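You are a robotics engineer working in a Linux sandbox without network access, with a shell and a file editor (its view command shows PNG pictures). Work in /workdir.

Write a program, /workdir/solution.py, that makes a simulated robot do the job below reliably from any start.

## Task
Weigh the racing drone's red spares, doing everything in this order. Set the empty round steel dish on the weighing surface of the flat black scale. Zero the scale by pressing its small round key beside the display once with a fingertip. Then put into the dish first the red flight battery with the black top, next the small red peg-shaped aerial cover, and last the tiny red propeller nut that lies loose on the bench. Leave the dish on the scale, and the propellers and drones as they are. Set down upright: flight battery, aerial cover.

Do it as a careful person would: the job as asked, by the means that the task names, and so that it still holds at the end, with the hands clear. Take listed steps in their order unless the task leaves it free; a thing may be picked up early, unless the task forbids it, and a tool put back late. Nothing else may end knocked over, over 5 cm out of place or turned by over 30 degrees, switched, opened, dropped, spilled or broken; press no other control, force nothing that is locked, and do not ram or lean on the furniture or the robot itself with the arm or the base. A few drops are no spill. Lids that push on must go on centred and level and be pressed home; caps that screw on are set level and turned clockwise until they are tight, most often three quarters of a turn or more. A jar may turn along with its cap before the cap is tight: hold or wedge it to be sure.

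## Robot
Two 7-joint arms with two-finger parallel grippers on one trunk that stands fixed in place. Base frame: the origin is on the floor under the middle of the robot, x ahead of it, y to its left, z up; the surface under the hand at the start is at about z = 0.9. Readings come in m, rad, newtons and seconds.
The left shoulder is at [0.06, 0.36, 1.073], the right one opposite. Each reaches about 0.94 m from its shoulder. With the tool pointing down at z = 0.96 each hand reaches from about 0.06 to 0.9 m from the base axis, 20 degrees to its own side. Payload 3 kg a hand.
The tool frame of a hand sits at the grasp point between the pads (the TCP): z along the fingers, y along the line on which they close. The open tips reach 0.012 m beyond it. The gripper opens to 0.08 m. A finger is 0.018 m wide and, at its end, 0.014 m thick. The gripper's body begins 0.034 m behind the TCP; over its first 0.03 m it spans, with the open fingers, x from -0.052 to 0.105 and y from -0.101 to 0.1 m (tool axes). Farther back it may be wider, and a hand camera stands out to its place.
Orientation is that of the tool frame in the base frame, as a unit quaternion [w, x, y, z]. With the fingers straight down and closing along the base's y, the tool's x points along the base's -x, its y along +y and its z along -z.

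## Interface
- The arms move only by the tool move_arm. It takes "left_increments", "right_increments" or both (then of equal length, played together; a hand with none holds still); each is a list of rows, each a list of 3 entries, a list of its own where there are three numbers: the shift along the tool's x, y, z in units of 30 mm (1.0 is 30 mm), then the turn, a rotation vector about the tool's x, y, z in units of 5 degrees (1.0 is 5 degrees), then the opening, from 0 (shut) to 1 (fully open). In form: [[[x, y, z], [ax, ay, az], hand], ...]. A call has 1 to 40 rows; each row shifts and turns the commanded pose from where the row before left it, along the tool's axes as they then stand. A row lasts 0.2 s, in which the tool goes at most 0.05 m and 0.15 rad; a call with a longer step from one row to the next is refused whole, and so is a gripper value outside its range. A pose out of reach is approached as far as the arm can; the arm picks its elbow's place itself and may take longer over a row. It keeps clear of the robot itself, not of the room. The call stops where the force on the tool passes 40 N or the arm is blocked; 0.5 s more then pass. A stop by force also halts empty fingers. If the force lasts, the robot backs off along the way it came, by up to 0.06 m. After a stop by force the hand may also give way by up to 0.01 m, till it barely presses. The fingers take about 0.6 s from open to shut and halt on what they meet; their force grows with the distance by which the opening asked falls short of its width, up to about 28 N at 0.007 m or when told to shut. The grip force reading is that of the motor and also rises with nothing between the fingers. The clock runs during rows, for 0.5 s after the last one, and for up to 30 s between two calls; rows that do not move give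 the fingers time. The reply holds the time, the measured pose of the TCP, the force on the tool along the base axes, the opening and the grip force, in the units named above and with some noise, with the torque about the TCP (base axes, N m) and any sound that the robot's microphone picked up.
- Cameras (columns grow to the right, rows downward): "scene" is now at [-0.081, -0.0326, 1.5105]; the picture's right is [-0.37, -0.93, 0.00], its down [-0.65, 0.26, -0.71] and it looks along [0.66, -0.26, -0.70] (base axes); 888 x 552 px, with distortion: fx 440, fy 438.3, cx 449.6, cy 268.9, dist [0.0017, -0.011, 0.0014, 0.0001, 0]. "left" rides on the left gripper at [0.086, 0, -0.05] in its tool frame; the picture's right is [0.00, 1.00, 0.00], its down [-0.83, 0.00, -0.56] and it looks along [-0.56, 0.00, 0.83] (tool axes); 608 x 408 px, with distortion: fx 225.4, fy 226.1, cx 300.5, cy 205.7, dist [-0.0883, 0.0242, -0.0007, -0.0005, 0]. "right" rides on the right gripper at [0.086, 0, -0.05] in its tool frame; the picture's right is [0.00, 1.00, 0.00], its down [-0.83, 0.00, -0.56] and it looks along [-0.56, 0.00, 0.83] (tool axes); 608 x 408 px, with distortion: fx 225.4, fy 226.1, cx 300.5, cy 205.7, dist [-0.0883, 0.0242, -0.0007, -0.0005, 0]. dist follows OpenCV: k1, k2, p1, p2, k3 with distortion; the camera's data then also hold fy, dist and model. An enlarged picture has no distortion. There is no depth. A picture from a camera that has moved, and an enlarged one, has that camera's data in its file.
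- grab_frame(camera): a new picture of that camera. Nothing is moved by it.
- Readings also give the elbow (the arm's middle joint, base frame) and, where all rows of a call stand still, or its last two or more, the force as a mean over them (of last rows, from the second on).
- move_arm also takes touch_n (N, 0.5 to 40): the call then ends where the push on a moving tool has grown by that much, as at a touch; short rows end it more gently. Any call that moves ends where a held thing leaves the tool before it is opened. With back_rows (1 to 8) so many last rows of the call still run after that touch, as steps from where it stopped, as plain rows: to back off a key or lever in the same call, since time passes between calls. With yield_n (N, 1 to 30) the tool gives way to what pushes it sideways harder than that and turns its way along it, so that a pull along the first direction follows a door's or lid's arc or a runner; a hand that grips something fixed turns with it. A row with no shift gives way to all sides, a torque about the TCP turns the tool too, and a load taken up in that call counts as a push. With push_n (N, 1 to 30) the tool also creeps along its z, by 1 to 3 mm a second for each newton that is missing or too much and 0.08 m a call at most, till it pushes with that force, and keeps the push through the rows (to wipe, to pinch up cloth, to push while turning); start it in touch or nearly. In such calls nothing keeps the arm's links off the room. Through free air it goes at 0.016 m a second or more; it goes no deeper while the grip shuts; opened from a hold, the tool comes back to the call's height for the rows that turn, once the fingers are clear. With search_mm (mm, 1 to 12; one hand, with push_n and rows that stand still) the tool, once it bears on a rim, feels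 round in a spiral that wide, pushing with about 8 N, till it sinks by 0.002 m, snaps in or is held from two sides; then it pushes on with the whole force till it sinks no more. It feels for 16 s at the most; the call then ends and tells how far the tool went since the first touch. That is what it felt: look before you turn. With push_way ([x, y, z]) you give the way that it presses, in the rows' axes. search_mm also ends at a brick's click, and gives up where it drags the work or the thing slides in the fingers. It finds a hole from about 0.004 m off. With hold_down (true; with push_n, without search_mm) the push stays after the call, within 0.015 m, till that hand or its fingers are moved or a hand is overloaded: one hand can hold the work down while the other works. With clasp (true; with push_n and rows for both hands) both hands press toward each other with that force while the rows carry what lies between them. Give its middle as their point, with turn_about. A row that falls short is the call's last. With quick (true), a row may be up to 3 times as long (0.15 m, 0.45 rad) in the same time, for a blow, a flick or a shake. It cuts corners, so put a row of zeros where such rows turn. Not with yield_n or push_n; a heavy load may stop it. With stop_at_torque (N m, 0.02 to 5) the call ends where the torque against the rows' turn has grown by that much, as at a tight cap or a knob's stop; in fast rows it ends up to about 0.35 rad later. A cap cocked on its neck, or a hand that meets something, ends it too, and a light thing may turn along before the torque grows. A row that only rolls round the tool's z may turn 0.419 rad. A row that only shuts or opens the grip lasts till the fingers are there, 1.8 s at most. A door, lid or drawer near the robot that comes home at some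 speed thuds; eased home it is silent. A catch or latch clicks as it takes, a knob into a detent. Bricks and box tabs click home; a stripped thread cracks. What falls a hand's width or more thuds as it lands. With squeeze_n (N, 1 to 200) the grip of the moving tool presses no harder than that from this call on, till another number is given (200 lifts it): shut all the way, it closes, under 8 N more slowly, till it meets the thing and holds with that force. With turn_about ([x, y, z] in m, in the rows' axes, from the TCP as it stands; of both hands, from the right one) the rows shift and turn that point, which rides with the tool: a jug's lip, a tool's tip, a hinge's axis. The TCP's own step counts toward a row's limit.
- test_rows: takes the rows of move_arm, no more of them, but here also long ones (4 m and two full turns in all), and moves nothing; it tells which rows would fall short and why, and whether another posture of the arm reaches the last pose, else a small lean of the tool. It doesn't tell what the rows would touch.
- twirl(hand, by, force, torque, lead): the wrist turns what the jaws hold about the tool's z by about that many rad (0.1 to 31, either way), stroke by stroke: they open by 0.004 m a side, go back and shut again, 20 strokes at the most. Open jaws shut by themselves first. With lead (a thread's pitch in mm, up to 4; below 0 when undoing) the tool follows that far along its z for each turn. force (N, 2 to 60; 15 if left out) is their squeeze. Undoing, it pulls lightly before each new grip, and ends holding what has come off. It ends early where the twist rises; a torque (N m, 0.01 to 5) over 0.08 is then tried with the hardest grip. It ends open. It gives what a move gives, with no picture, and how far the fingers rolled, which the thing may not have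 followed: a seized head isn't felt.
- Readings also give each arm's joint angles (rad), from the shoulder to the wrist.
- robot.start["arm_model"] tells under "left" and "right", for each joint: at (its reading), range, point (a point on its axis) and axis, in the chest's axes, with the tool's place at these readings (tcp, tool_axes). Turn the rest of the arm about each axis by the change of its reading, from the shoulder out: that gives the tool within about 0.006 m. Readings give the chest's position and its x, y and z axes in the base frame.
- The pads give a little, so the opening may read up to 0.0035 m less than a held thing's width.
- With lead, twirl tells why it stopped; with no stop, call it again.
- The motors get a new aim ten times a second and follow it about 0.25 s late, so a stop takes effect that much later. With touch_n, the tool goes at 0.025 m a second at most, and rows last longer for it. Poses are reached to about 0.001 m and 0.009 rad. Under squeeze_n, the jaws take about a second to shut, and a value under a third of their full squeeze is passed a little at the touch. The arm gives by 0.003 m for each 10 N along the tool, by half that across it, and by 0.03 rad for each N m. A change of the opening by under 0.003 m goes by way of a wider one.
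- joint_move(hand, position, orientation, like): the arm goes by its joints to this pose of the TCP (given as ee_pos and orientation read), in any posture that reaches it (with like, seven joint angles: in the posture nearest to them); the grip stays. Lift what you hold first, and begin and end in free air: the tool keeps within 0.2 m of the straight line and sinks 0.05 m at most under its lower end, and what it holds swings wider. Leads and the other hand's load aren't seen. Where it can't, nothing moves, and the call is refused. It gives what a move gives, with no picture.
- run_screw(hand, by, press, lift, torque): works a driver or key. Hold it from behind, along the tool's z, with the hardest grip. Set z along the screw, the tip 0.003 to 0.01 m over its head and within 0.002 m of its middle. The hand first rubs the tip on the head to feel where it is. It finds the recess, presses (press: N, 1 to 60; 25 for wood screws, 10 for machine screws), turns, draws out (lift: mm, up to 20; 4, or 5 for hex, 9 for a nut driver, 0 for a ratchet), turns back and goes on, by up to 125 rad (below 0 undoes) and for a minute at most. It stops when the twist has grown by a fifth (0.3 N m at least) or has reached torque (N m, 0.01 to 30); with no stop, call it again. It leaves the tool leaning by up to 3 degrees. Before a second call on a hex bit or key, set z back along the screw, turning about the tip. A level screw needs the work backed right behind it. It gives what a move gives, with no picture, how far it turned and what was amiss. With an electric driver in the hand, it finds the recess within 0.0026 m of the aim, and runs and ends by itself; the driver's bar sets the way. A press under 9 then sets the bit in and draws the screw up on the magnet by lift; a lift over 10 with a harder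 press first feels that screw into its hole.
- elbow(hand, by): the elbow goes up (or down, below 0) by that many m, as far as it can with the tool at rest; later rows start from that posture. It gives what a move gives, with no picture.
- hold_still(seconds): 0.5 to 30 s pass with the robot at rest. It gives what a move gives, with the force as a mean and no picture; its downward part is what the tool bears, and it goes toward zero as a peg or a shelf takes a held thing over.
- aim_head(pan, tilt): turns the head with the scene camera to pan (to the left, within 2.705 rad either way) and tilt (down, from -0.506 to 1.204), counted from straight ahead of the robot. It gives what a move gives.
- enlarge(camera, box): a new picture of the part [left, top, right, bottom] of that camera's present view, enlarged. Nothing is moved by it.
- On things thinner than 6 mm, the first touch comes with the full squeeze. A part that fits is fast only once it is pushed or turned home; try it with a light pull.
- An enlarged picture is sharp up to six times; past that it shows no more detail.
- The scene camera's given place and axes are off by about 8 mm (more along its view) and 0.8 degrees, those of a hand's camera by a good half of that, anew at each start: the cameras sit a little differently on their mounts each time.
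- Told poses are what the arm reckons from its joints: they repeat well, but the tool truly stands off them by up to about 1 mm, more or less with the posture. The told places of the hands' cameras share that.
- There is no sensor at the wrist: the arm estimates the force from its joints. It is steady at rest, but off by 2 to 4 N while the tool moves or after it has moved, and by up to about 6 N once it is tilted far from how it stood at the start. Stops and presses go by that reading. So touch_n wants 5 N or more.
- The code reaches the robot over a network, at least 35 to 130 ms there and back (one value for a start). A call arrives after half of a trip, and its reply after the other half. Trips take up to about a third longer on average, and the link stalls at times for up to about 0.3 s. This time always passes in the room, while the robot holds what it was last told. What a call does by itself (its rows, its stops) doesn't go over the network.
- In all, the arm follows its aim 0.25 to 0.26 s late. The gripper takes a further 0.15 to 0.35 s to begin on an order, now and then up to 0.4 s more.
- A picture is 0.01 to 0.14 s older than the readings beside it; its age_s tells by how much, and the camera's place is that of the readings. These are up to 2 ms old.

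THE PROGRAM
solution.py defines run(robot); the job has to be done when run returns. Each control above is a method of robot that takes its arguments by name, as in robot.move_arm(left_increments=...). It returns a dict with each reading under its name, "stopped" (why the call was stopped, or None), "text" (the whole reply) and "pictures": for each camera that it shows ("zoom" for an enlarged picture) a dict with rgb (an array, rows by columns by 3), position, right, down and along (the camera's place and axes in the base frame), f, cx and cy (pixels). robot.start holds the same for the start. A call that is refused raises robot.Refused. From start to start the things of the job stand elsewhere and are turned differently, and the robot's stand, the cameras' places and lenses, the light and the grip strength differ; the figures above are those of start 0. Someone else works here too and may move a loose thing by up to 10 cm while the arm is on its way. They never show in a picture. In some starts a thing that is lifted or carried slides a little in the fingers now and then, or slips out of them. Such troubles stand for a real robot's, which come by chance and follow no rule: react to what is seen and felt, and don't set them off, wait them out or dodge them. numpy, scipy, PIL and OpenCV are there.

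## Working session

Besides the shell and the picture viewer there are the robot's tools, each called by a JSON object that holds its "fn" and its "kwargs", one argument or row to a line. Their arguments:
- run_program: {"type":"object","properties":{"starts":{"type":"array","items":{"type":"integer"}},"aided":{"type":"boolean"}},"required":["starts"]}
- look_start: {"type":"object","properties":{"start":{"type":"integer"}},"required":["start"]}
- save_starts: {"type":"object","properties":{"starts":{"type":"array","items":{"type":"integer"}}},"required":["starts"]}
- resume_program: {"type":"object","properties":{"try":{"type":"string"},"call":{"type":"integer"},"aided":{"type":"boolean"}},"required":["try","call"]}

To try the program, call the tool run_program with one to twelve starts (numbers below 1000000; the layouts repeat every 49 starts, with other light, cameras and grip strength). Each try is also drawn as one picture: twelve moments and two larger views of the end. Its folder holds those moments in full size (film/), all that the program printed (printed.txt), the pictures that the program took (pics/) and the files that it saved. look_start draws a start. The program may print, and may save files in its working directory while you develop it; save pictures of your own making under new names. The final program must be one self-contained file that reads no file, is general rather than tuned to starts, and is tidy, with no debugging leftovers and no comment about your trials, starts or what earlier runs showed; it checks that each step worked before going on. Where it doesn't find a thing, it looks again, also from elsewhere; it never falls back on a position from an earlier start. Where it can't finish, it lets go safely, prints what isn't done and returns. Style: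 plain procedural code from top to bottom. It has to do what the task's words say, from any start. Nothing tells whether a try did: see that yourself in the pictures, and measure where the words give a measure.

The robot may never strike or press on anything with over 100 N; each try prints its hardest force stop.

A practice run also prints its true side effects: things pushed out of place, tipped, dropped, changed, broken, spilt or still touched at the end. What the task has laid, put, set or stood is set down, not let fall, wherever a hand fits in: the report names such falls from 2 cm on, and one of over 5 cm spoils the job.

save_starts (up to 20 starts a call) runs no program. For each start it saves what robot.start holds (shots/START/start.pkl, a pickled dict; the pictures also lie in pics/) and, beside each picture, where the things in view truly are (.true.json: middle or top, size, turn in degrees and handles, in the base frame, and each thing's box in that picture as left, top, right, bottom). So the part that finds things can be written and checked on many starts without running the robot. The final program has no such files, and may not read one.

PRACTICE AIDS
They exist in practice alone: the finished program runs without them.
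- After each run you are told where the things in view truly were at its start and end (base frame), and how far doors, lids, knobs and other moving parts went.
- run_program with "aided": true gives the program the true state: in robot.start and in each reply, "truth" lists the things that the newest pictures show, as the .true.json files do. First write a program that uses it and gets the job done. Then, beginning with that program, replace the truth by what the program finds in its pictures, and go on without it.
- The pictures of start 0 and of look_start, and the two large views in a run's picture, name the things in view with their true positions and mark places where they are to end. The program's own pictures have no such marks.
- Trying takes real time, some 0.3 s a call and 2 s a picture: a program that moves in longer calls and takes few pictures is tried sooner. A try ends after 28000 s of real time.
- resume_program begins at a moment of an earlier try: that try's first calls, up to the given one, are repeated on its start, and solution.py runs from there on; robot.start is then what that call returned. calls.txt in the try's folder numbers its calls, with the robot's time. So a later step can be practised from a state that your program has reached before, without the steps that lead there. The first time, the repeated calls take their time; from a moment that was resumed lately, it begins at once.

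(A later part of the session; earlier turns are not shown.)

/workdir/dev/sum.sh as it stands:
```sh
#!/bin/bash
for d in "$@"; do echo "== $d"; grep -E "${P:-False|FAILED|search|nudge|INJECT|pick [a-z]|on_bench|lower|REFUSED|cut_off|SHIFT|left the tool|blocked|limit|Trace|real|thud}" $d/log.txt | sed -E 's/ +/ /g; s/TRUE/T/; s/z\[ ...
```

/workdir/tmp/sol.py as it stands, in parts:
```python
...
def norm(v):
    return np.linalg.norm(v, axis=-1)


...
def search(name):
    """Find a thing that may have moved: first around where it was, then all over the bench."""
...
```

{"fn": "run_program", "kwargs": {
  "starts": [7,11,16,44,23,13],
  "aided": true
}}

```text
start 7: the program ran to its end; ended at 452 s after 265 calls; force stops 0; side effects: dish doesn't lie flat; picture: runs/034_start7/film.png
truly, at the start (base frame, m): steel parts dish middle [0.37, -0.22, 0.921], turned -90.0 degrees; kitchen scale pan top [0.332, 0.06, 0.918], turned 90.0 degrees; kitchen scale tare button middle [0.424, 0.109, 0.919], slid to -0.0 (shut 0.0, open 0.002); flight battery middle [0.533, -0.243, 0.939], turned 124.0 degrees; dish top [0.37, -0.22, 0.914], turned -90.0 degrees; aerial cover middle [0.827, 0.024, 0.914], turned -90.0 degrees; propeller nut middle [0.377, -0.076, 0.903], turned -90.0 degrees; propeller nut middle [0.417, 0.199, 1.072], turned -91.0 degrees; research drone rear right motor middle [0.417, 0.199, 1.054], turned to -0.0 degrees (shut 0.0, open 360.0); propeller nut middle [0.499, -0.325, 0.993], turned -90.0 degrees; propeller nut middle [0.655, 0.302, 1.07], turned -90.0 degrees; large clockwise propeller middle [0.517, -0.333, 0.986], turned -22.0 degrees; survey drone front left motor middle [0.499, -0.325, 0.976], turned to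 0.0 degrees (shut 0.0, open 360.0); second research drone front right motor middle [0.655, 0.302, 1.052], turned to -0.0 degrees (shut 0.0, open 360.0); propeller nut middle [0.813, -0.208, 0.936], turned -90.0 degrees; sensor frame middle [0.715, -0.593, 0.953], turned -90.0 degrees
truly, at the end (base frame, m): steel parts dish middle [0.292, 0.151, 0.934], turned -87.0 degrees; kitchen scale pan top [0.332, 0.06, 0.918], turned 90.0 degrees; kitchen scale tare button middle [0.424, 0.109, 0.919], slid to -0.0 (shut 0.0, open 0.002); flight battery middle [0.306, 0.064, 0.957], turned 170.0 degrees; dish top [0.292, 0.149, 0.928], turned -87.0 degrees; aerial cover middle [0.827, 0.024, 0.914], turned -90.0 degrees; propeller nut middle [0.377, -0.076, 0.903], turned -90.0 degrees; propeller nut middle [0.384, 0.51, 1.072], turned -91.0 degrees; research drone front left motor middle [0.384, 0.51, 1.054], turned to -0.0 degrees (shut 0.0, open 360.0); propeller nut middle [0.546, 0.416, 1.072], turned -91.0 degrees; research drone rear left motor middle [0.546, 0.416, 1.054], turned to 0.0 degrees (shut 0.0, open 360.0); usb plug middle [0.3, 0.452, 1.019], turned -123.0 degrees; research drone middle [0.398, 0.355, 1.032], turned -91.0 degrees; usb plug middle [0.277, 0.436, 1.017], turned -123.0 degrees; usb plug middle [0.263, 0.42, 1.016], turned -123.0 degrees; propeller nut middle [0.248, 0.284, 1.072], turned -91.0 degrees
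truly, parts that move: kitchen scale tare button slides from 0 (shut) to 2 (open) mm: -0 at the start, -0 to 1.5 on the way, -0 at the end; research drone rear right motor turns from 0 (shut) to 360 (open) degrees: -0 at the start, -0 to -0 on the way, -0 at the end; survey drone front left motor turns from 0 (shut) to 360 (open) degrees: 0 at the start, 0 to 0 on the way, 0 at the end; second research drone front right motor turns from 0 (shut) to 360 (open) degrees: -0 at the start, -0 to -0 on the way, -0 at the end; research drone front left motor turns from 0 (shut) to 360 (open) degrees: -0 at the start, -0 to -0 on the way, -0 at the end; research drone rear left motor turns from 0 (shut) to 360 (open) degrees: 0 at the start, 0 to 0 on the way, 0 at the end; research drone front right motor turns from 0 (shut) to 360 (open) degrees: -0 at the start, -0 to -0 on the way, -0 at the end; far racing drone front left motor turns from 0 (shut) to 360 (open) degrees: -0 at the start, -0 to -0 on the way, -0 at the end
Stopped because the battery is nowhere to be seen. Not done: battery into the dish, cover into the dish, nut into the dish.

start 11: the program ran to its end; ended at 483 s after 288 calls; force stops 1, the hardest at 42 N; side effects: none; picture: runs/034_start11/film.png
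truly, at the start (base frame, m): steel parts dish middle [0.42, -0.22, 0.921], turned -90.0 degrees; kitchen scale pan top [0.382, 0.06, 0.918], turned 90.0 degrees; kitchen scale tare button middle [0.474, 0.109, 0.919], slid to -0.0 (shut 0.0, open 0.002); flight battery middle [0.561, -0.192, 0.939], turned 24.0 degrees; dish top [0.42, -0.22, 0.914], turned -90.0 degrees; aerial cover middle [0.877, 0.024, 0.914], turned -90.0 degrees; propeller nut middle [0.427, -0.076, 0.903], turned -90.0 degrees; propeller nut middle [0.471, 0.202, 1.072], turned -90.0 degrees; research drone rear right motor middle [0.471, 0.202, 1.054], turned to -0.0 degrees (shut 0.0, open 360.0); propeller nut middle [0.549, -0.325, 0.993], turned -90.0 degrees; large clockwise propeller middle [0.567, -0.333, 0.986], turned -22.0 degrees; survey drone front left motor middle [0.549, -0.325, 0.976], turned to 0.0 degrees (shut 0.0, open 360.0); propeller nut middle [0.339, -0.342, 0.993], turned -90.0 degrees; survey drone middle [0.461, -0.478, 1.004], turned -90.0 degrees; large anticlockwise propeller middle [0.322, -0.353, 0.986], turned -150.0 degrees; survey drone front right motor middle [0.339, -0.342, 0.976], turned to 0.0 degrees (shut 0.0, open 360.0)
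truly, at the end (base frame, m): steel parts dish middle [0.351, -0.069, 0.924], turned -35.0 degrees; kitchen scale pan top [0.382, 0.06, 0.918], turned 90.0 degrees; kitchen scale tare button middle [0.474, 0.109, 0.919], slid to -0.0 (shut 0.0, open 0.002); flight battery middle [0.36, -0.099, 0.955], turned 20.0 degrees; dish top [0.351, -0.068, 0.917], turned -35.0 degrees; aerial cover middle [0.877, 0.024, 0.914], turned -90.0 degrees; propeller nut middle [0.427, -0.076, 0.903], turned -89.0 degrees; propeller nut middle [0.43, 0.512, 1.072], turned -90.0 degrees; research drone front left motor middle [0.43, 0.512, 1.054], turned to -0.0 degrees (shut 0.0, open 360.0); propeller nut middle [0.595, 0.422, 1.072], turned -90.0 degrees; usb plug middle [0.348, 0.452, 1.019], turned -122.0 degrees; usb plug middle [0.325, 0.436, 1.017], turned -122.0 degrees; research drone rear left motor middle [0.595, 0.422, 1.054], turned to -0.0 degrees (shut 0.0, open 360.0); propeller nut middle [0.3, 0.283, 1.072], turned -90.0 degrees; usb plug middle [0.312, 0.419, 1.016], turned -122.0 degrees; research drone middle [0.448, 0.357, 1.032], turned -90.0 degrees
truly, parts that move: kitchen scale tare button slides from 0 (shut) to 2 (open) mm: -0 at the start, -0 to 1.4 on the way, -0 at the end; research drone rear right motor turns from 0 (shut) to 360 (open) degrees: -0 at the start, -0 to -0 on the way, -0 at the end; survey drone front left motor turns from 0 (shut) to 360 (open) degrees: 0 at the start, 0 to 0 on the way, 0 at the end; survey drone front right motor turns from 0 (shut) to 360 (open) degrees: 0 at the start, 0 to 0 on the way, 0 at the end; research drone front left motor turns from 0 (shut) to 360 (open) degrees: -0 at the start, -0 to -0 on the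 way, -0 at the end; research drone rear left motor turns from 0 (shut) to 360 (open) degrees: -0 at the start, -0 to -0 on the way, -0 at the end; research drone front right motor turns from 0 (shut) to 360 (open) degrees: -0 at the start, -0 to -0 on the way, -0 at the end; second research drone front right motor turns from 0 (shut) to 360 (open) degrees: -0 at the start, -0 to -0 on the way, -0 at the end
The dish slipped from the fingers.
Stopped because the battery is nowhere to be seen. Not done: battery into the dish, cover into the dish, nut into the dish.

start 16: the program ran to its end; ended at 444 s after 268 calls; force stops 0; side effects: dish doesn't lie flat; picture: runs/034_start16/film.png
truly, at the start (base frame, m): steel parts dish middle [0.47, -0.17, 0.921], turned -90.0 degrees; kitchen scale pan top [0.432, 0.11, 0.918], turned 90.0 degrees; kitchen scale tare button middle [0.524, 0.158, 0.919], slid to -0.0 (shut 0.0, open 0.002); flight battery middle [0.589, -0.181, 0.939], turned 168.0 degrees; dish top [0.47, -0.17, 0.914], turned -90.0 degrees; aerial cover middle [0.927, 0.073, 0.914], turned -90.0 degrees; propeller nut middle [0.477, -0.026, 0.903], turned -90.0 degrees; propeller nut middle [0.521, 0.251, 1.072], turned -90.0 degrees; propeller nut middle [0.755, 0.352, 1.07], turned -90.0 degrees; research drone rear right motor middle [0.521, 0.251, 1.054], turned to -0.0 degrees (shut 0.0, open 360.0); second research drone front right motor middle [0.755, 0.352, 1.052], turned to -0.0 degrees (shut 0.0, open 360.0); propeller nut middle [0.598, -0.275, 0.993], turned -90.0 degrees; large clockwise propeller middle [0.616, -0.283, 0.986], turned -22.0 degrees; survey drone front left motor middle [0.598, -0.275,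 0.976], turned to 0.0 degrees (shut 0.0, open 360.0); propeller nut middle [0.389, -0.293, 0.993], turned -90.0 degrees; propeller nut middle [0.645, 0.472, 1.072], turned -90.0 degrees
truly, at the end (base frame, m): steel parts dish middle [0.392, 0.211, 0.932], turned -71.0 degrees; kitchen scale pan top [0.432, 0.11, 0.918], turned 90.0 degrees; kitchen scale tare button middle [0.524, 0.158, 0.919], slid to -0.0 (shut 0.0, open 0.002); flight battery middle [0.42, 0.127, 0.957], turned -151.0 degrees; dish top [0.392, 0.209, 0.925], turned -71.0 degrees; aerial cover middle [0.927, 0.073, 0.914], turned -90.0 degrees; propeller nut middle [0.477, -0.026, 0.903], turned -90.0 degrees; propeller nut middle [0.48, 0.562, 1.072], turned -90.0 degrees; propeller nut middle [0.35, 0.333, 1.072], turned -90.0 degrees; research drone front left motor middle [0.48, 0.562, 1.054], turned to -0.0 degrees (shut 0.0, open 360.0); research drone front right motor middle [0.35, 0.333, 1.054], turned to -0.0 degrees (shut 0.0, open 360.0); usb plug middle [0.398, 0.502, 1.019], turned -122.0 degrees; usb plug middle [0.375, 0.486, 1.017], turned -122.0 degrees; usb plug middle [0.362, 0.469, 1.016], turned -122.0 degrees; usb cable middle [0.337, 0.445, 1.006]; research drone middle [0.499, 0.407, 1.032], turned -90.0 degrees
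truly, parts that move: kitchen scale tare button slides from 0 (shut) to 2 (open) mm: -0 at the start, -0 to 1.4 on the way, -0 at the end; research drone rear right motor turns from 0 (shut) to 360 (open) degrees: -0 at the start, -0 to -0 on the way, -0 at the end; second research drone front right motor turns from 0 (shut) to 360 (open) degrees: -0 at the start, -0 to -0 on the way, -0 at the end; survey drone front left motor turns from 0 (shut) to 360 (open) degrees: 0 at the start, 0 to 0 on the way, 0 at the end; survey drone front right motor turns from 0 (shut) to 360 (open) degrees: 0 at the start, 0 to 0 on the way, 0 at the end; research drone front left motor turns from 0 (shut) to 360 (open) degrees: -0 at the start, -0 to -0 on the way, -0 at the end; research drone front right motor turns from 0 (shut) to 360 (open) degrees: -0 at the start, -0 to -0 on the way, -0 at the end; research drone rear left motor turns from 0 (shut) to 360 (open) degrees: -0 at the start, -0 to -0 on the way, -0 at the end
Stopped because the battery is nowhere to be seen. Not done: battery into the dish, cover into the dish, nut into the dish.

start 44: the program ran to its end; ended at 423 s after 273 calls; force stops 0; side effects: none; picture: runs/034_start44/film.png
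truly, at the start (base frame, m): steel parts dish middle [0.42, -0.27, 0.921], turned -90.0 degrees; kitchen scale pan top [0.382, 0.01, 0.918], turned 90.0 degrees; kitchen scale tare button middle [0.474, 0.058, 0.919], slid to -0.0 (shut 0.0, open 0.002); flight battery middle [0.567, -0.287, 0.939], turned -92.0 degrees; dish top [0.42, -0.27, 0.914], turned -90.0 degrees; aerial cover middle [0.877, -0.027, 0.914], turned -90.0 degrees; propeller nut middle [0.427, -0.126, 0.903], turned -90.0 degrees; research drone rear right motor middle [0.471, 0.151, 1.054], turned to -0.0 degrees (shut 0.0, open 360.0); propeller nut middle [0.3, 0.233, 1.072], turned -90.0 degrees; research drone front right motor middle [0.3, 0.233, 1.054], turned to -0.0 degrees (shut 0.0, open 360.0); propeller nut middle [0.548, -0.375, 0.993], turned -90.0 degrees; large clockwise propeller middle [0.566, -0.383, 0.986], turned -22.0 degrees; kitchen scale middle [0.4, 0.01, 0.909], turned 90.0 degrees; survey drone front left motor middle [0.548, -0.375, 0.976], turned to 0.0 degrees (shut 0.0, open 360.0); survey drone middle [0.461, -0.529, 1.004], turned -90.0 degrees; propeller nut middle [0.339, -0.393, 0.993], turned -90.0 degrees
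truly, at the end (base frame, m): steel parts dish middle [0.384, 0.012, 0.939], turned -34.0 degrees; kitchen scale pan top [0.382, 0.01, 0.918], turned 90.0 degrees; kitchen scale tare button middle [0.474, 0.058, 0.919], slid to -0.0 (shut 0.0, open 0.002); flight battery middle [0.364, 0.026, 0.971], turned -59.0 degrees; dish top [0.384, 0.012, 0.932], turned -34.0 degrees; aerial cover middle [0.423, 0.02, 0.946], turned 120.0 degrees; propeller nut middle [0.398, -0.024, 0.935], turned -70.0 degrees; propeller nut middle [0.43, 0.462, 1.072], turned -90.0 degrees; research drone front left motor middle [0.43, 0.462, 1.054], turned to -0.0 degrees (shut 0.0, open 360.0); usb plug middle [0.348, 0.402, 1.019], turned -122.0 degrees; usb plug middle [0.325, 0.386, 1.017], turned -122.0 degrees; usb plug middle [0.312, 0.369, 1.016], turned -122.0 degrees; propeller nut middle [0.338, -0.395, 0.993], turned -89.0 degrees; usb cable middle [0.309, 0.409, 0.997]; large anticlockwise propeller middle [0.321, -0.406, 0.986], turned -149.0 degrees; research drone middle [0.449, 0.307, 1.032], turned -90.0 degrees
truly, parts that move: kitchen scale tare button slides from 0 (shut) to 2 (open) mm: -0 at the start, -0 to 1.5 on the way, -0 at the end; research drone rear right motor turns from 0 (shut) to 360 (open) degrees: -0 at the start, -0 to -0 on the way, -0 at the end; research drone front right motor turns from 0 (shut) to 360 (open) degrees: -0 at the start, -0 to -0 on the way, -0 at the end; survey drone front left motor turns from 0 (shut) to 360 (open) degrees: 0 at the start, -0.7 to 2.9 on the way, -0.6 at the end; research drone front left motor turns from 0 (shut) to 360 (open) degrees: -0 at the start, -0 to -0 on the way, -0 at the end; survey drone front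 right motor turns from 0 (shut) to 360 (open) degrees: 0 at the start, 0 to 0 on the way, 0 at the end; research drone rear left motor turns from 0 (shut) to 360 (open) degrees: -0 at the start, -0 to -0 on the way, -0 at the end; second research drone front right motor turns from 0 (shut) to 360 (open) degrees: -0 at the start, -0 to -0 on the way, -0 at the end

start 23: the program ran to its end; ended at 466 s after 318 calls; force stops 0; side effects: none; picture: runs/034_start23/film.png
truly, at the start (base frame, m): steel parts dish middle [0.37, -0.27, 0.921], turned -90.0 degrees; kitchen scale pan top [0.332, 0.01, 0.918], turned 90.0 degrees; kitchen scale tare button middle [0.424, 0.059, 0.919], slid to -0.0 (shut 0.0, open 0.002); flight battery middle [0.495, -0.242, 0.939], turned 168.0 degrees; dish top [0.37, -0.27, 0.914], turned -90.0 degrees; aerial cover middle [0.827, -0.026, 0.914], turned -90.0 degrees; propeller nut middle [0.377, -0.126, 0.903], turned -90.0 degrees; propeller nut middle [0.421, 0.152, 1.072], turned -90.0 degrees; propeller nut middle [0.499, -0.375, 0.993], turned -90.0 degrees; large clockwise propeller middle [0.517, -0.383, 0.986], turned -22.0 degrees; research drone rear right motor middle [0.421, 0.152, 1.054], turned to -0.0 degrees (shut 0.0, open 360.0); survey drone front left motor middle [0.499, -0.375, 0.976], turned to 0.0 degrees (shut 0.0, open 360.0); propeller nut middle [0.813, -0.258, 0.936], turned -90.0 degrees; propeller nut middle [0.637, -0.209, 0.936], turned -90.0 degrees; far racing drone rear right motor middle [0.813, -0.258, 0.919], turned to -0.0 degrees (shut 0.0, open 360.0); far racing drone front right motor middle [0.637, -0.209, 0.919], turned to -0.0 degrees (shut 0.0, open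 360.0)
truly, at the end (base frame, m): steel parts dish middle [0.34, 0.009, 0.939], turned -50.0 degrees; kitchen scale pan top [0.332, 0.01, 0.918], turned 90.0 degrees; kitchen scale tare button middle [0.424, 0.059, 0.919], slid to -0.0 (shut 0.0, open 0.002); flight battery middle [0.319, 0.027, 0.971], turned -140.0 degrees; dish top [0.34, 0.009, 0.932], turned -50.0 degrees; aerial cover middle [0.373, 0.011, 0.946], turned 103.0 degrees; propeller nut middle [0.339, -0.026, 0.935], turned -101.0 degrees; propeller nut middle [0.38, 0.462, 1.072], turned -90.0 degrees; research drone front left motor middle [0.38, 0.462, 1.054], turned to -0.0 degrees (shut 0.0, open 360.0); research drone rear left motor middle [0.545, 0.372, 1.054], turned to 0.0 degrees (shut 0.0, open 360.0); usb plug middle [0.298, 0.402, 1.019], turned -122.0 degrees; usb cable middle [0.316, 0.423, 1.004]; usb plug middle [0.275, 0.386, 1.017], turned -122.0 degrees; propeller nut middle [0.499, -0.375, 0.993], turned -90.0 degrees; research drone middle [0.398, 0.307, 1.032], turned -90.0 degrees; large clockwise propeller middle [0.517, -0.383, 0.986], turned -22.0 degrees
truly, parts that move: kitchen scale tare button slides from 0 (shut) to 2 (open) mm: -0 at the start, -0 to 1.5 on the way, -0 at the end; research drone rear right motor turns from 0 (shut) to 360 (open) degrees: -0 at the start, -0 to -0 on the way, -0 at the end; survey drone front left motor turns from 0 (shut) to 360 (open) degrees: 0 at the start, 0 to 0 on the way, 0 at the end; far racing drone rear right motor turns from 0 (shut) to 360 (open) degrees: -0 at the start, -0 to -0 on the way, -0 at the end; far racing drone front right motor turns from 0 (shut) to 360 (open) degrees: -0 at the start, -0 to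 -0 on the way, -0 at the end; research drone front left motor turns from 0 (shut) to 360 (open) degrees: -0 at the start, -0 to -0 on the way, -0 at the end; research drone rear left motor turns from 0 (shut) to 360 (open) degrees: 0 at the start, 0 to 0 on the way, 0 at the end; research drone front right motor turns from 0 (shut) to 360 (open) degrees: -0 at the start, -0 to -0 on the way, -0 at the end
The battery slipped from the fingers.

start 13: the program ran to its end; ended at 566 s after 340 calls; force stops 0; side effects: dish doesn't lie flat; picture: runs/034_start13/film.png
truly, at the start (base frame, m): steel parts dish middle [0.42, -0.22, 0.921], turned -90.0 degrees; kitchen scale pan top [0.382, 0.06, 0.918], turned 90.0 degrees; kitchen scale tare button middle [0.474, 0.108, 0.919], slid to -0.0 (shut 0.0, open 0.002); flight battery middle [0.6, -0.237, 0.939], turned 90.0 degrees; dish top [0.42, -0.22, 0.914], turned -90.0 degrees; aerial cover middle [0.877, 0.023, 0.914], turned -90.0 degrees; propeller nut middle [0.427, -0.076, 0.903], turned -90.0 degrees; propeller nut middle [0.471, 0.201, 1.072], turned -90.0 degrees; research drone rear right motor middle [0.471, 0.201, 1.054], turned to -0.0 degrees (shut 0.0, open 360.0); propeller nut middle [0.3, 0.283, 1.072], turned -90.0 degrees; kitchen scale middle [0.4, 0.06, 0.909], turned 90.0 degrees; research drone front right motor middle [0.3, 0.283, 1.054], turned to -0.0 degrees (shut 0.0, open 360.0); propeller nut middle [0.548, -0.325, 0.993], turned -90.0 degrees; large clockwise propeller middle [0.566, -0.333, 0.986], turned -22.0 degrees; survey drone front left motor middle [0.548, -0.325, 0.976], turned to 0.0 degrees (shut 0.0, open 360.0); survey drone middle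 [0.461, -0.479, 1.004], turned -90.0 degrees
truly, at the end (base frame, m): steel parts dish middle [0.336, 0.163, 0.932], turned -73.0 degrees; kitchen scale pan top [0.382, 0.061, 0.918], turned 90.0 degrees; kitchen scale tare button middle [0.474, 0.109, 0.919], slid to -0.0 (shut 0.0, open 0.002); flight battery middle [0.355, 0.08, 0.957], turned 92.0 degrees; dish top [0.336, 0.161, 0.925], turned -73.0 degrees; aerial cover middle [0.877, 0.023, 0.914], turned -90.0 degrees; propeller nut middle [0.447, -0.086, 0.903], turned -96.0 degrees; propeller nut middle [0.43, 0.512, 1.072], turned -90.0 degrees; research drone front left motor middle [0.43, 0.512, 1.054], turned to -0.0 degrees (shut 0.0, open 360.0); propeller nut middle [0.595, 0.422, 1.072], turned -90.0 degrees; usb plug middle [0.348, 0.452, 1.019], turned -122.0 degrees; usb plug middle [0.325, 0.436, 1.017], turned -122.0 degrees; research drone rear left motor middle [0.595, 0.422, 1.054], turned to -0.0 degrees (shut 0.0, open 360.0); propeller nut middle [0.3, 0.283, 1.072], turned -90.0 degrees; usb plug middle [0.312, 0.419, 1.016], turned -122.0 degrees; research drone middle [0.449, 0.357, 1.032], turned -90.0 degrees
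truly, parts that move: kitchen scale tare button slides from 0 (shut) to 2 (open) mm: -0 at the start, -0 to 1.4 on the way, -0 at the end; research drone rear right motor turns from 0 (shut) to 360 (open) degrees: -0 at the start, -0 to -0 on the way, -0 at the end; research drone front right motor turns from 0 (shut) to 360 (open) degrees: -0 at the start, -0 to -0 on the way, -0 at the end; survey drone front left motor turns from 0 (shut) to 360 (open) degrees: 0 at the start, 0 to 0 on the way, 0 at the end; research drone front left motor turns from 0 (shut) to 360 (open) degrees: -0 at the start, -0 to -0 on the way, -0 at the end; research drone rear left motor turns from 0 (shut) to 360 (open) degrees: -0 at the start, -0 to -0 on the way, -0 at the end; second research drone front right motor turns from 0 (shut) to 360 (open) degrees: -0 at the start, -0 to -0 on the way, -0 at the end; far racing drone front left motor turns from 0 (shut) to 360 (open) degrees: -0 at the start, -0 to -0 on the way, -0 at the end
Stopped because the battery is nowhere to be seen. Not done: battery into the dish, cover into the dish, nut into the dish.
```

```bash
cd /workdir && for s in 7 11 13; do P='pick |nudge|SHIFT|put |Trace|INJECT|accept -> dish|search|HELD|press_key|read_d|limit' dev/sum.sh runs/034_start$s | grep -v 'pick ->' | head -32; done
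```

```text
== runs/034_start7
 102 accept -> dish True 0.73 [ 0.371 -0.221 0.921]  yaw 0 T [0.37, -0.22, 0.921] yaw -90.0 tilt 0 foot 0.9
 102 pick dish r [0.3381, -0.1599, 0.93] y28 l-0 b-17 s0 [114 172 207 133 124 105 34 10]
 138 accept -> dish True 0.68 [ 0.37 -0.22 0.921]  yaw 0 T [0.37, -0.22, 0.921] yaw -90.0 tilt 0 foot 0.9
 142 accept -> dish True 0.66 [ 0.369 -0.22 0.921]  yaw 0 T [0.37, -0.22, 0.921] yaw -90.0 tilt 0 foot 0.9
 148 put on_scale
 153 INJECT dish [0.284 0.067 0.968]
 160 HELD dish [0.332 0.058 0.964] T [0.333, 0.053, 0.947] yaw -69.0 tilt 3 foot 0.921
 167 put -> True
 168 accept -> dish True 0.56 [0.333 0.053 0.939]  yaw 0 T [0.334, 0.053, 0.939] yaw -69.0 tilt 0 foot 0.918
 174 read_display -> 0.049 0.49
 184 press_key -> True
 189 read_display -> 0.029500000000000002 0.51
 189 pick battery r [0.5366, -0.2413, 0.955] y36 l3 b0 s0 [119 196 177 131 110 65 23 31]
 206 put in_dish
 210 INJECT battery [ 0.424 -0.091 0.975]
 213 SHIFT steel parts dish [0.334, 0.053, 0.939] [0.292, 0.151, 0.935] 21
 220 HELD battery [0.306 0.068 0.994] T [0.306, 0.064, 0.976] yaw 170.0 tilt 1 foot 0.937
 228 put -> True
 229 search battery
== runs/034_start11
 98 accept -> dish True 0.71 [ 0.42 -0.219 0.921]  yaw 0 T [0.42, -0.22, 0.921] yaw -90.0 tilt 0 foot 0.9
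 98 pick dish r [0.3998, -0.1525, 0.93] y17 l0 b-17 s0 [141 223 239 138 129 105 34 10]
 134 accept -> dish True 0.66 [ 0.418 -0.218 0.921]  yaw 0 T [0.42, -0.22, 0.921] yaw -90.0 tilt 0 foot 0.9
 138 accept -> dish True 0.72 [ 0.419 -0.218 0.921]  yaw 0 T [0.42, -0.22, 0.921] yaw -90.0 tilt 0 foot 0.9
 143 put on_scale
 147 INJECT dish [ 0.369 -0.024 0.968]
 150 put -> False
 150 search dish
 168 accept -> dish True 0.59 [ 0.405 -0.081 0.921]  yaw 0 T [0.403, -0.08, 0.925] yaw -73.0 tilt 6 foot 0.895
 168 pick dish r [0.4232, -0.1473, 0.93] y15 l0 b17 s0 [141 223 220 124 101 69 34 10]
 174 accept -> dish True 0.52 [ 0.401 -0.08 0.921]  yaw 0 T [0.403, -0.08, 0.925] yaw -73.0 tilt 6 foot 0.895
 178 accept -> dish True 0.51 [ 0.399 -0.08 0.921]  yaw 0 T [0.403, -0.08, 0.925] yaw -73.0 tilt 6 foot 0.895
 184 put on_scale
 190 HELD dish [0.383 0.06 0.966] T [0.384, 0.059, 0.969] yaw -54.0 tilt 8 foot 0.936
 198 put -> True
 199 accept -> dish True 0.60 [0.387 0.06 0.939]  yaw 0 T [0.388, 0.061, 0.939] yaw -54.0 tilt 0 foot 0.918
 205 read_display -> 0.049 0.58
 215 press_key -> True
 220 read_display -> 0.029 0.58
 220 pick battery r [0.5624, -0.1947, 0.955] y113 l-0 b0 s0 [142 225 186 141 113 68 18 26]
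 235 put in_dish
 242 INJECT battery [0.361 0.075 1.015]
 246 HELD battery [0.361 0.075 0.997] T [0.358, 0.077, 0.972] yaw 59.0 tilt 0 foot 0.932
 251 SHIFT steel parts dish [0.388, 0.061, 0.939] [0.373, -0.04, 0.932] 17
 256 #174 m r [0.3792, -0.0912, 0.9988] y127 l-0 b-0 s0 sw10 q4 2.59 gap 0.0386 F [-0.4, 0.1, 2.3] stopped in row 17 (right hand): the force on the tool passed its limit 
 256 SHIFT steel parts dish [0.373, -0.04, 0.932] [0.355, -0.081, 0.938] 28
 262 SHIFT steel parts dish [0.355, -0.082, 0.939] [0.351, -0.069, 0.924] 5
 268 put -> True
 269 search battery
== runs/034_start13
 105 accept -> dish True 0.73 [ 0.42 -0.22 0.921]  yaw 0 T [0.42, -0.22, 0.921] yaw -90.0 tilt 0 foot 0.9
 105 pick dish r [0.4086, -0.1518, 0.93] y-171 l0 b17 s0 [141 226 238 144 136 94 34 10]
 142 accept -> dish True 0.74 [ 0.421 -0.219 0.921]  yaw 0 T [0.42, -0.22, 0.921] yaw -90.0 tilt 0 foot 0.9
 142 SHIFT steel parts dish [0.42, -0.22, 0.921] [0.398, -0.154, 0.921] 0
 146 search dish
 160 accept -> dish True 0.71 [ 0.399 -0.155 0.921]  yaw 0 T [0.398, -0.154, 0.921] yaw -91.0 tilt 0 foot 0.9
 160 pick dish r [0.3436, -0.1132, 0.93] y53 l0 b-17 s0 [139 223 257 157 143 107 34 10]
 166 accept -> dish True 0.65 [ 0.395 -0.154 0.921]  yaw 0 T [0.398, -0.154, 0.921] yaw -91.0 tilt 0 foot 0.9
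 170 accept -> dish True 0.66 [ 0.396 -0.152 0.921]  yaw 0 T [0.398, -0.154, 0.921] yaw -91.0 tilt 0 foot 0.9
 176 put on_scale
 179 INJECT dish [ 0.332 -0.014 0.969]
 179 SHIFT propeller nut [0.427, -0.076, 0.903] [0.447, -0.086, 0.903] 0
 186 HELD dish [0.385 0.061 0.964] T [0.391, 0.066, 0.942] yaw -63.0 tilt 4 foot 0.914
 198 HELD dish [ 0.381 -0.152 0.946] T [0.392, -0.143, 0.926] yaw -74.0 tilt 8 foot 0.892
 209 put -> True
 210 accept -> dish True 0.65 [ 0.389 -0.147 0.921]  yaw 0 T [0.391, -0.147, 0.921] yaw -75.0 tilt 0 foot 0.9
 210 pick dish r [0.3345, -0.105, 0.93] y52 l-0 b-17 s0 [139 223 257 166 151 107 34 10]
 213 accept -> dish True 0.65 [ 0.389 -0.147 0.921]  yaw 0 T [0.391, -0.147, 0.921] yaw -75.0 tilt 0 foot 0.9
 217 accept -> dish True 0.66 [ 0.389 -0.145 0.921]  yaw 0 T [0.391, -0.147, 0.921] yaw -75.0 tilt 0 foot 0.9
 223 put on_scale
 229 HELD dish [0.385 0.061 0.964] T [0.385, 0.055, 0.945] yaw -62.0 tilt 5 foot 0.917
 240 HELD dish [ 0.38 -0.152 0.945] T [0.38, -0.157, 0.924] yaw -77.0 tilt 5 foot 0.896
 251 put -> True
 252 accept -> dish True 0.66 [ 0.379 -0.158 0.921]  yaw 0 T [0.381, -0.158, 0.921] yaw -77.0 tilt 0 foot 0.9
 252 pick dish r [0.3289, -0.1104, 0.93] y-134 l0 b17 s0 [139 223 257 168 154 105 34 9]
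 262 accept -> dish True 0.74 [ 0.382 -0.155 0.921]  yaw 0 T [0.381, -0.158, 0.921] yaw -77.0 tilt 0 foot 0.9
 266 accept -> dish True 0.66 [ 0.383 -0.156 0.921]  yaw 0 T [0.381, -0.158, 0.921] yaw -77.0 tilt 0 foot 0.9
 272 put on_scale
 278 HELD dish [0.385 0.061 0.964] T [0.382, 0.06, 0.962] yaw -62.0 tilt 2 foot 0.938
 286 put -> True
 288 accept -> dish True 0.61 [0.382 0.063 0.939]  yaw 0 T [0.382, 0.061, 0.939] yaw -62.0 tilt 0 foot 0.918
```

```bash
cd /workdir && python - <<'E'
import glob,re,numpy as np
for f in sorted(glob.glob('runs/0[123]*_start*/log.txt')):
    s=int(re.search(r'start(\d+)',f)[1])
    if s not in (1,4,15,17,35) or '/029' in f:continue
    o=[]
    for l in open(f):
        m=re.search(r'HELD (\w+) \[(.*?)\] TRUE \[(.*?)\].*tilt (\d+)',l)
        if m:
            d=1000*(np.array(eval(m[3]))-np.array(m[2].split(),float))
            if np.linalg.norm(d)>3.5:o.append('%s %s t%s'%(m[1],d.round().astype(int).tolist(),m[4]))
    if o:print(f[5:-8],'; '.join(o))
E
for f in runs/02[0-8]*/log.txt runs/030*/log.txt; do awk -v F=$f '/ pick (cover|nut)/{c=0} / pick (dish|battery)/{c=1;n=$3} /#[0-9]+ [mj]/{ if(c && /left the tool/){print F,n,$0; w=1}} w&&/accept -> /{print "      ",$0; w=0}' $f; done | sed -E 's/ +/ /g; s/\(right hand.*//; s/ sw.* gap/ gap/; s/accept.*TRUE//' | cut -c1-170 | tail -24
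```

```text
014_start35 dish [-1, -6, -2] t2; battery [0, 3, 2] t0
014_start4 battery [-1, 7, 3] t0
015_start4 battery [-3, 0, 3] t0; nut [4, -2, 0] t0
020_start15 dish [-1, -2, -5] t2
020_start35 dish [-2, -3, -1] t2; battery [1, -4, 3] t0
020_start4 dish [2, 4, 0] t1; battery [-5, 2, 2] t0
026_start35 dish [-5, -1, -1] t1; battery [0, -3, 2] t0
028_start35 battery [1, -2, 3] t1
028_start4 battery [-2, -1, 3] t0
030_start17 battery [-1, -2, 3] t0; cover [-3, -1, -3] t1
030_start35 battery [1, -3, 2] t0; cover [-2, -2, -26] t0
030_start4 battery [-2, 4, 3] t0
runs/020_start4/log.txt battery 203 #130 m r [0.531, -0.2547, 1.0703] y-22 l8 b-0 s0 gap 0.0 F [-0.2, 0.1, 0.6] stopped in row 7 
 219  [0.533, -0.249, 0.939] yaw 66.0 tilt 0 foot 0.9
runs/030_start4/log.txt battery 208 #142 m r [0.5215, -0.1994, 1.0446] y-12 l11 b-0 s0 gap 0.0 F [-1.0, 0.7, -1.4] stopped in row 9 
 228  [0.552, -0.206, 0.919] yaw 155.0 tilt 90 foot 0.9
runs/030_start4/log.txt battery 317 #193 m r [0.4329, -0.0665, 1.0286] y110 l7 b0 s0 gap 0.0 F [-0.6, 0.8, 0.5] stopped in row 12 
 333  [0.458, -0.124, 0.939] yaw 16.0 tilt 0 foot 0.9
```

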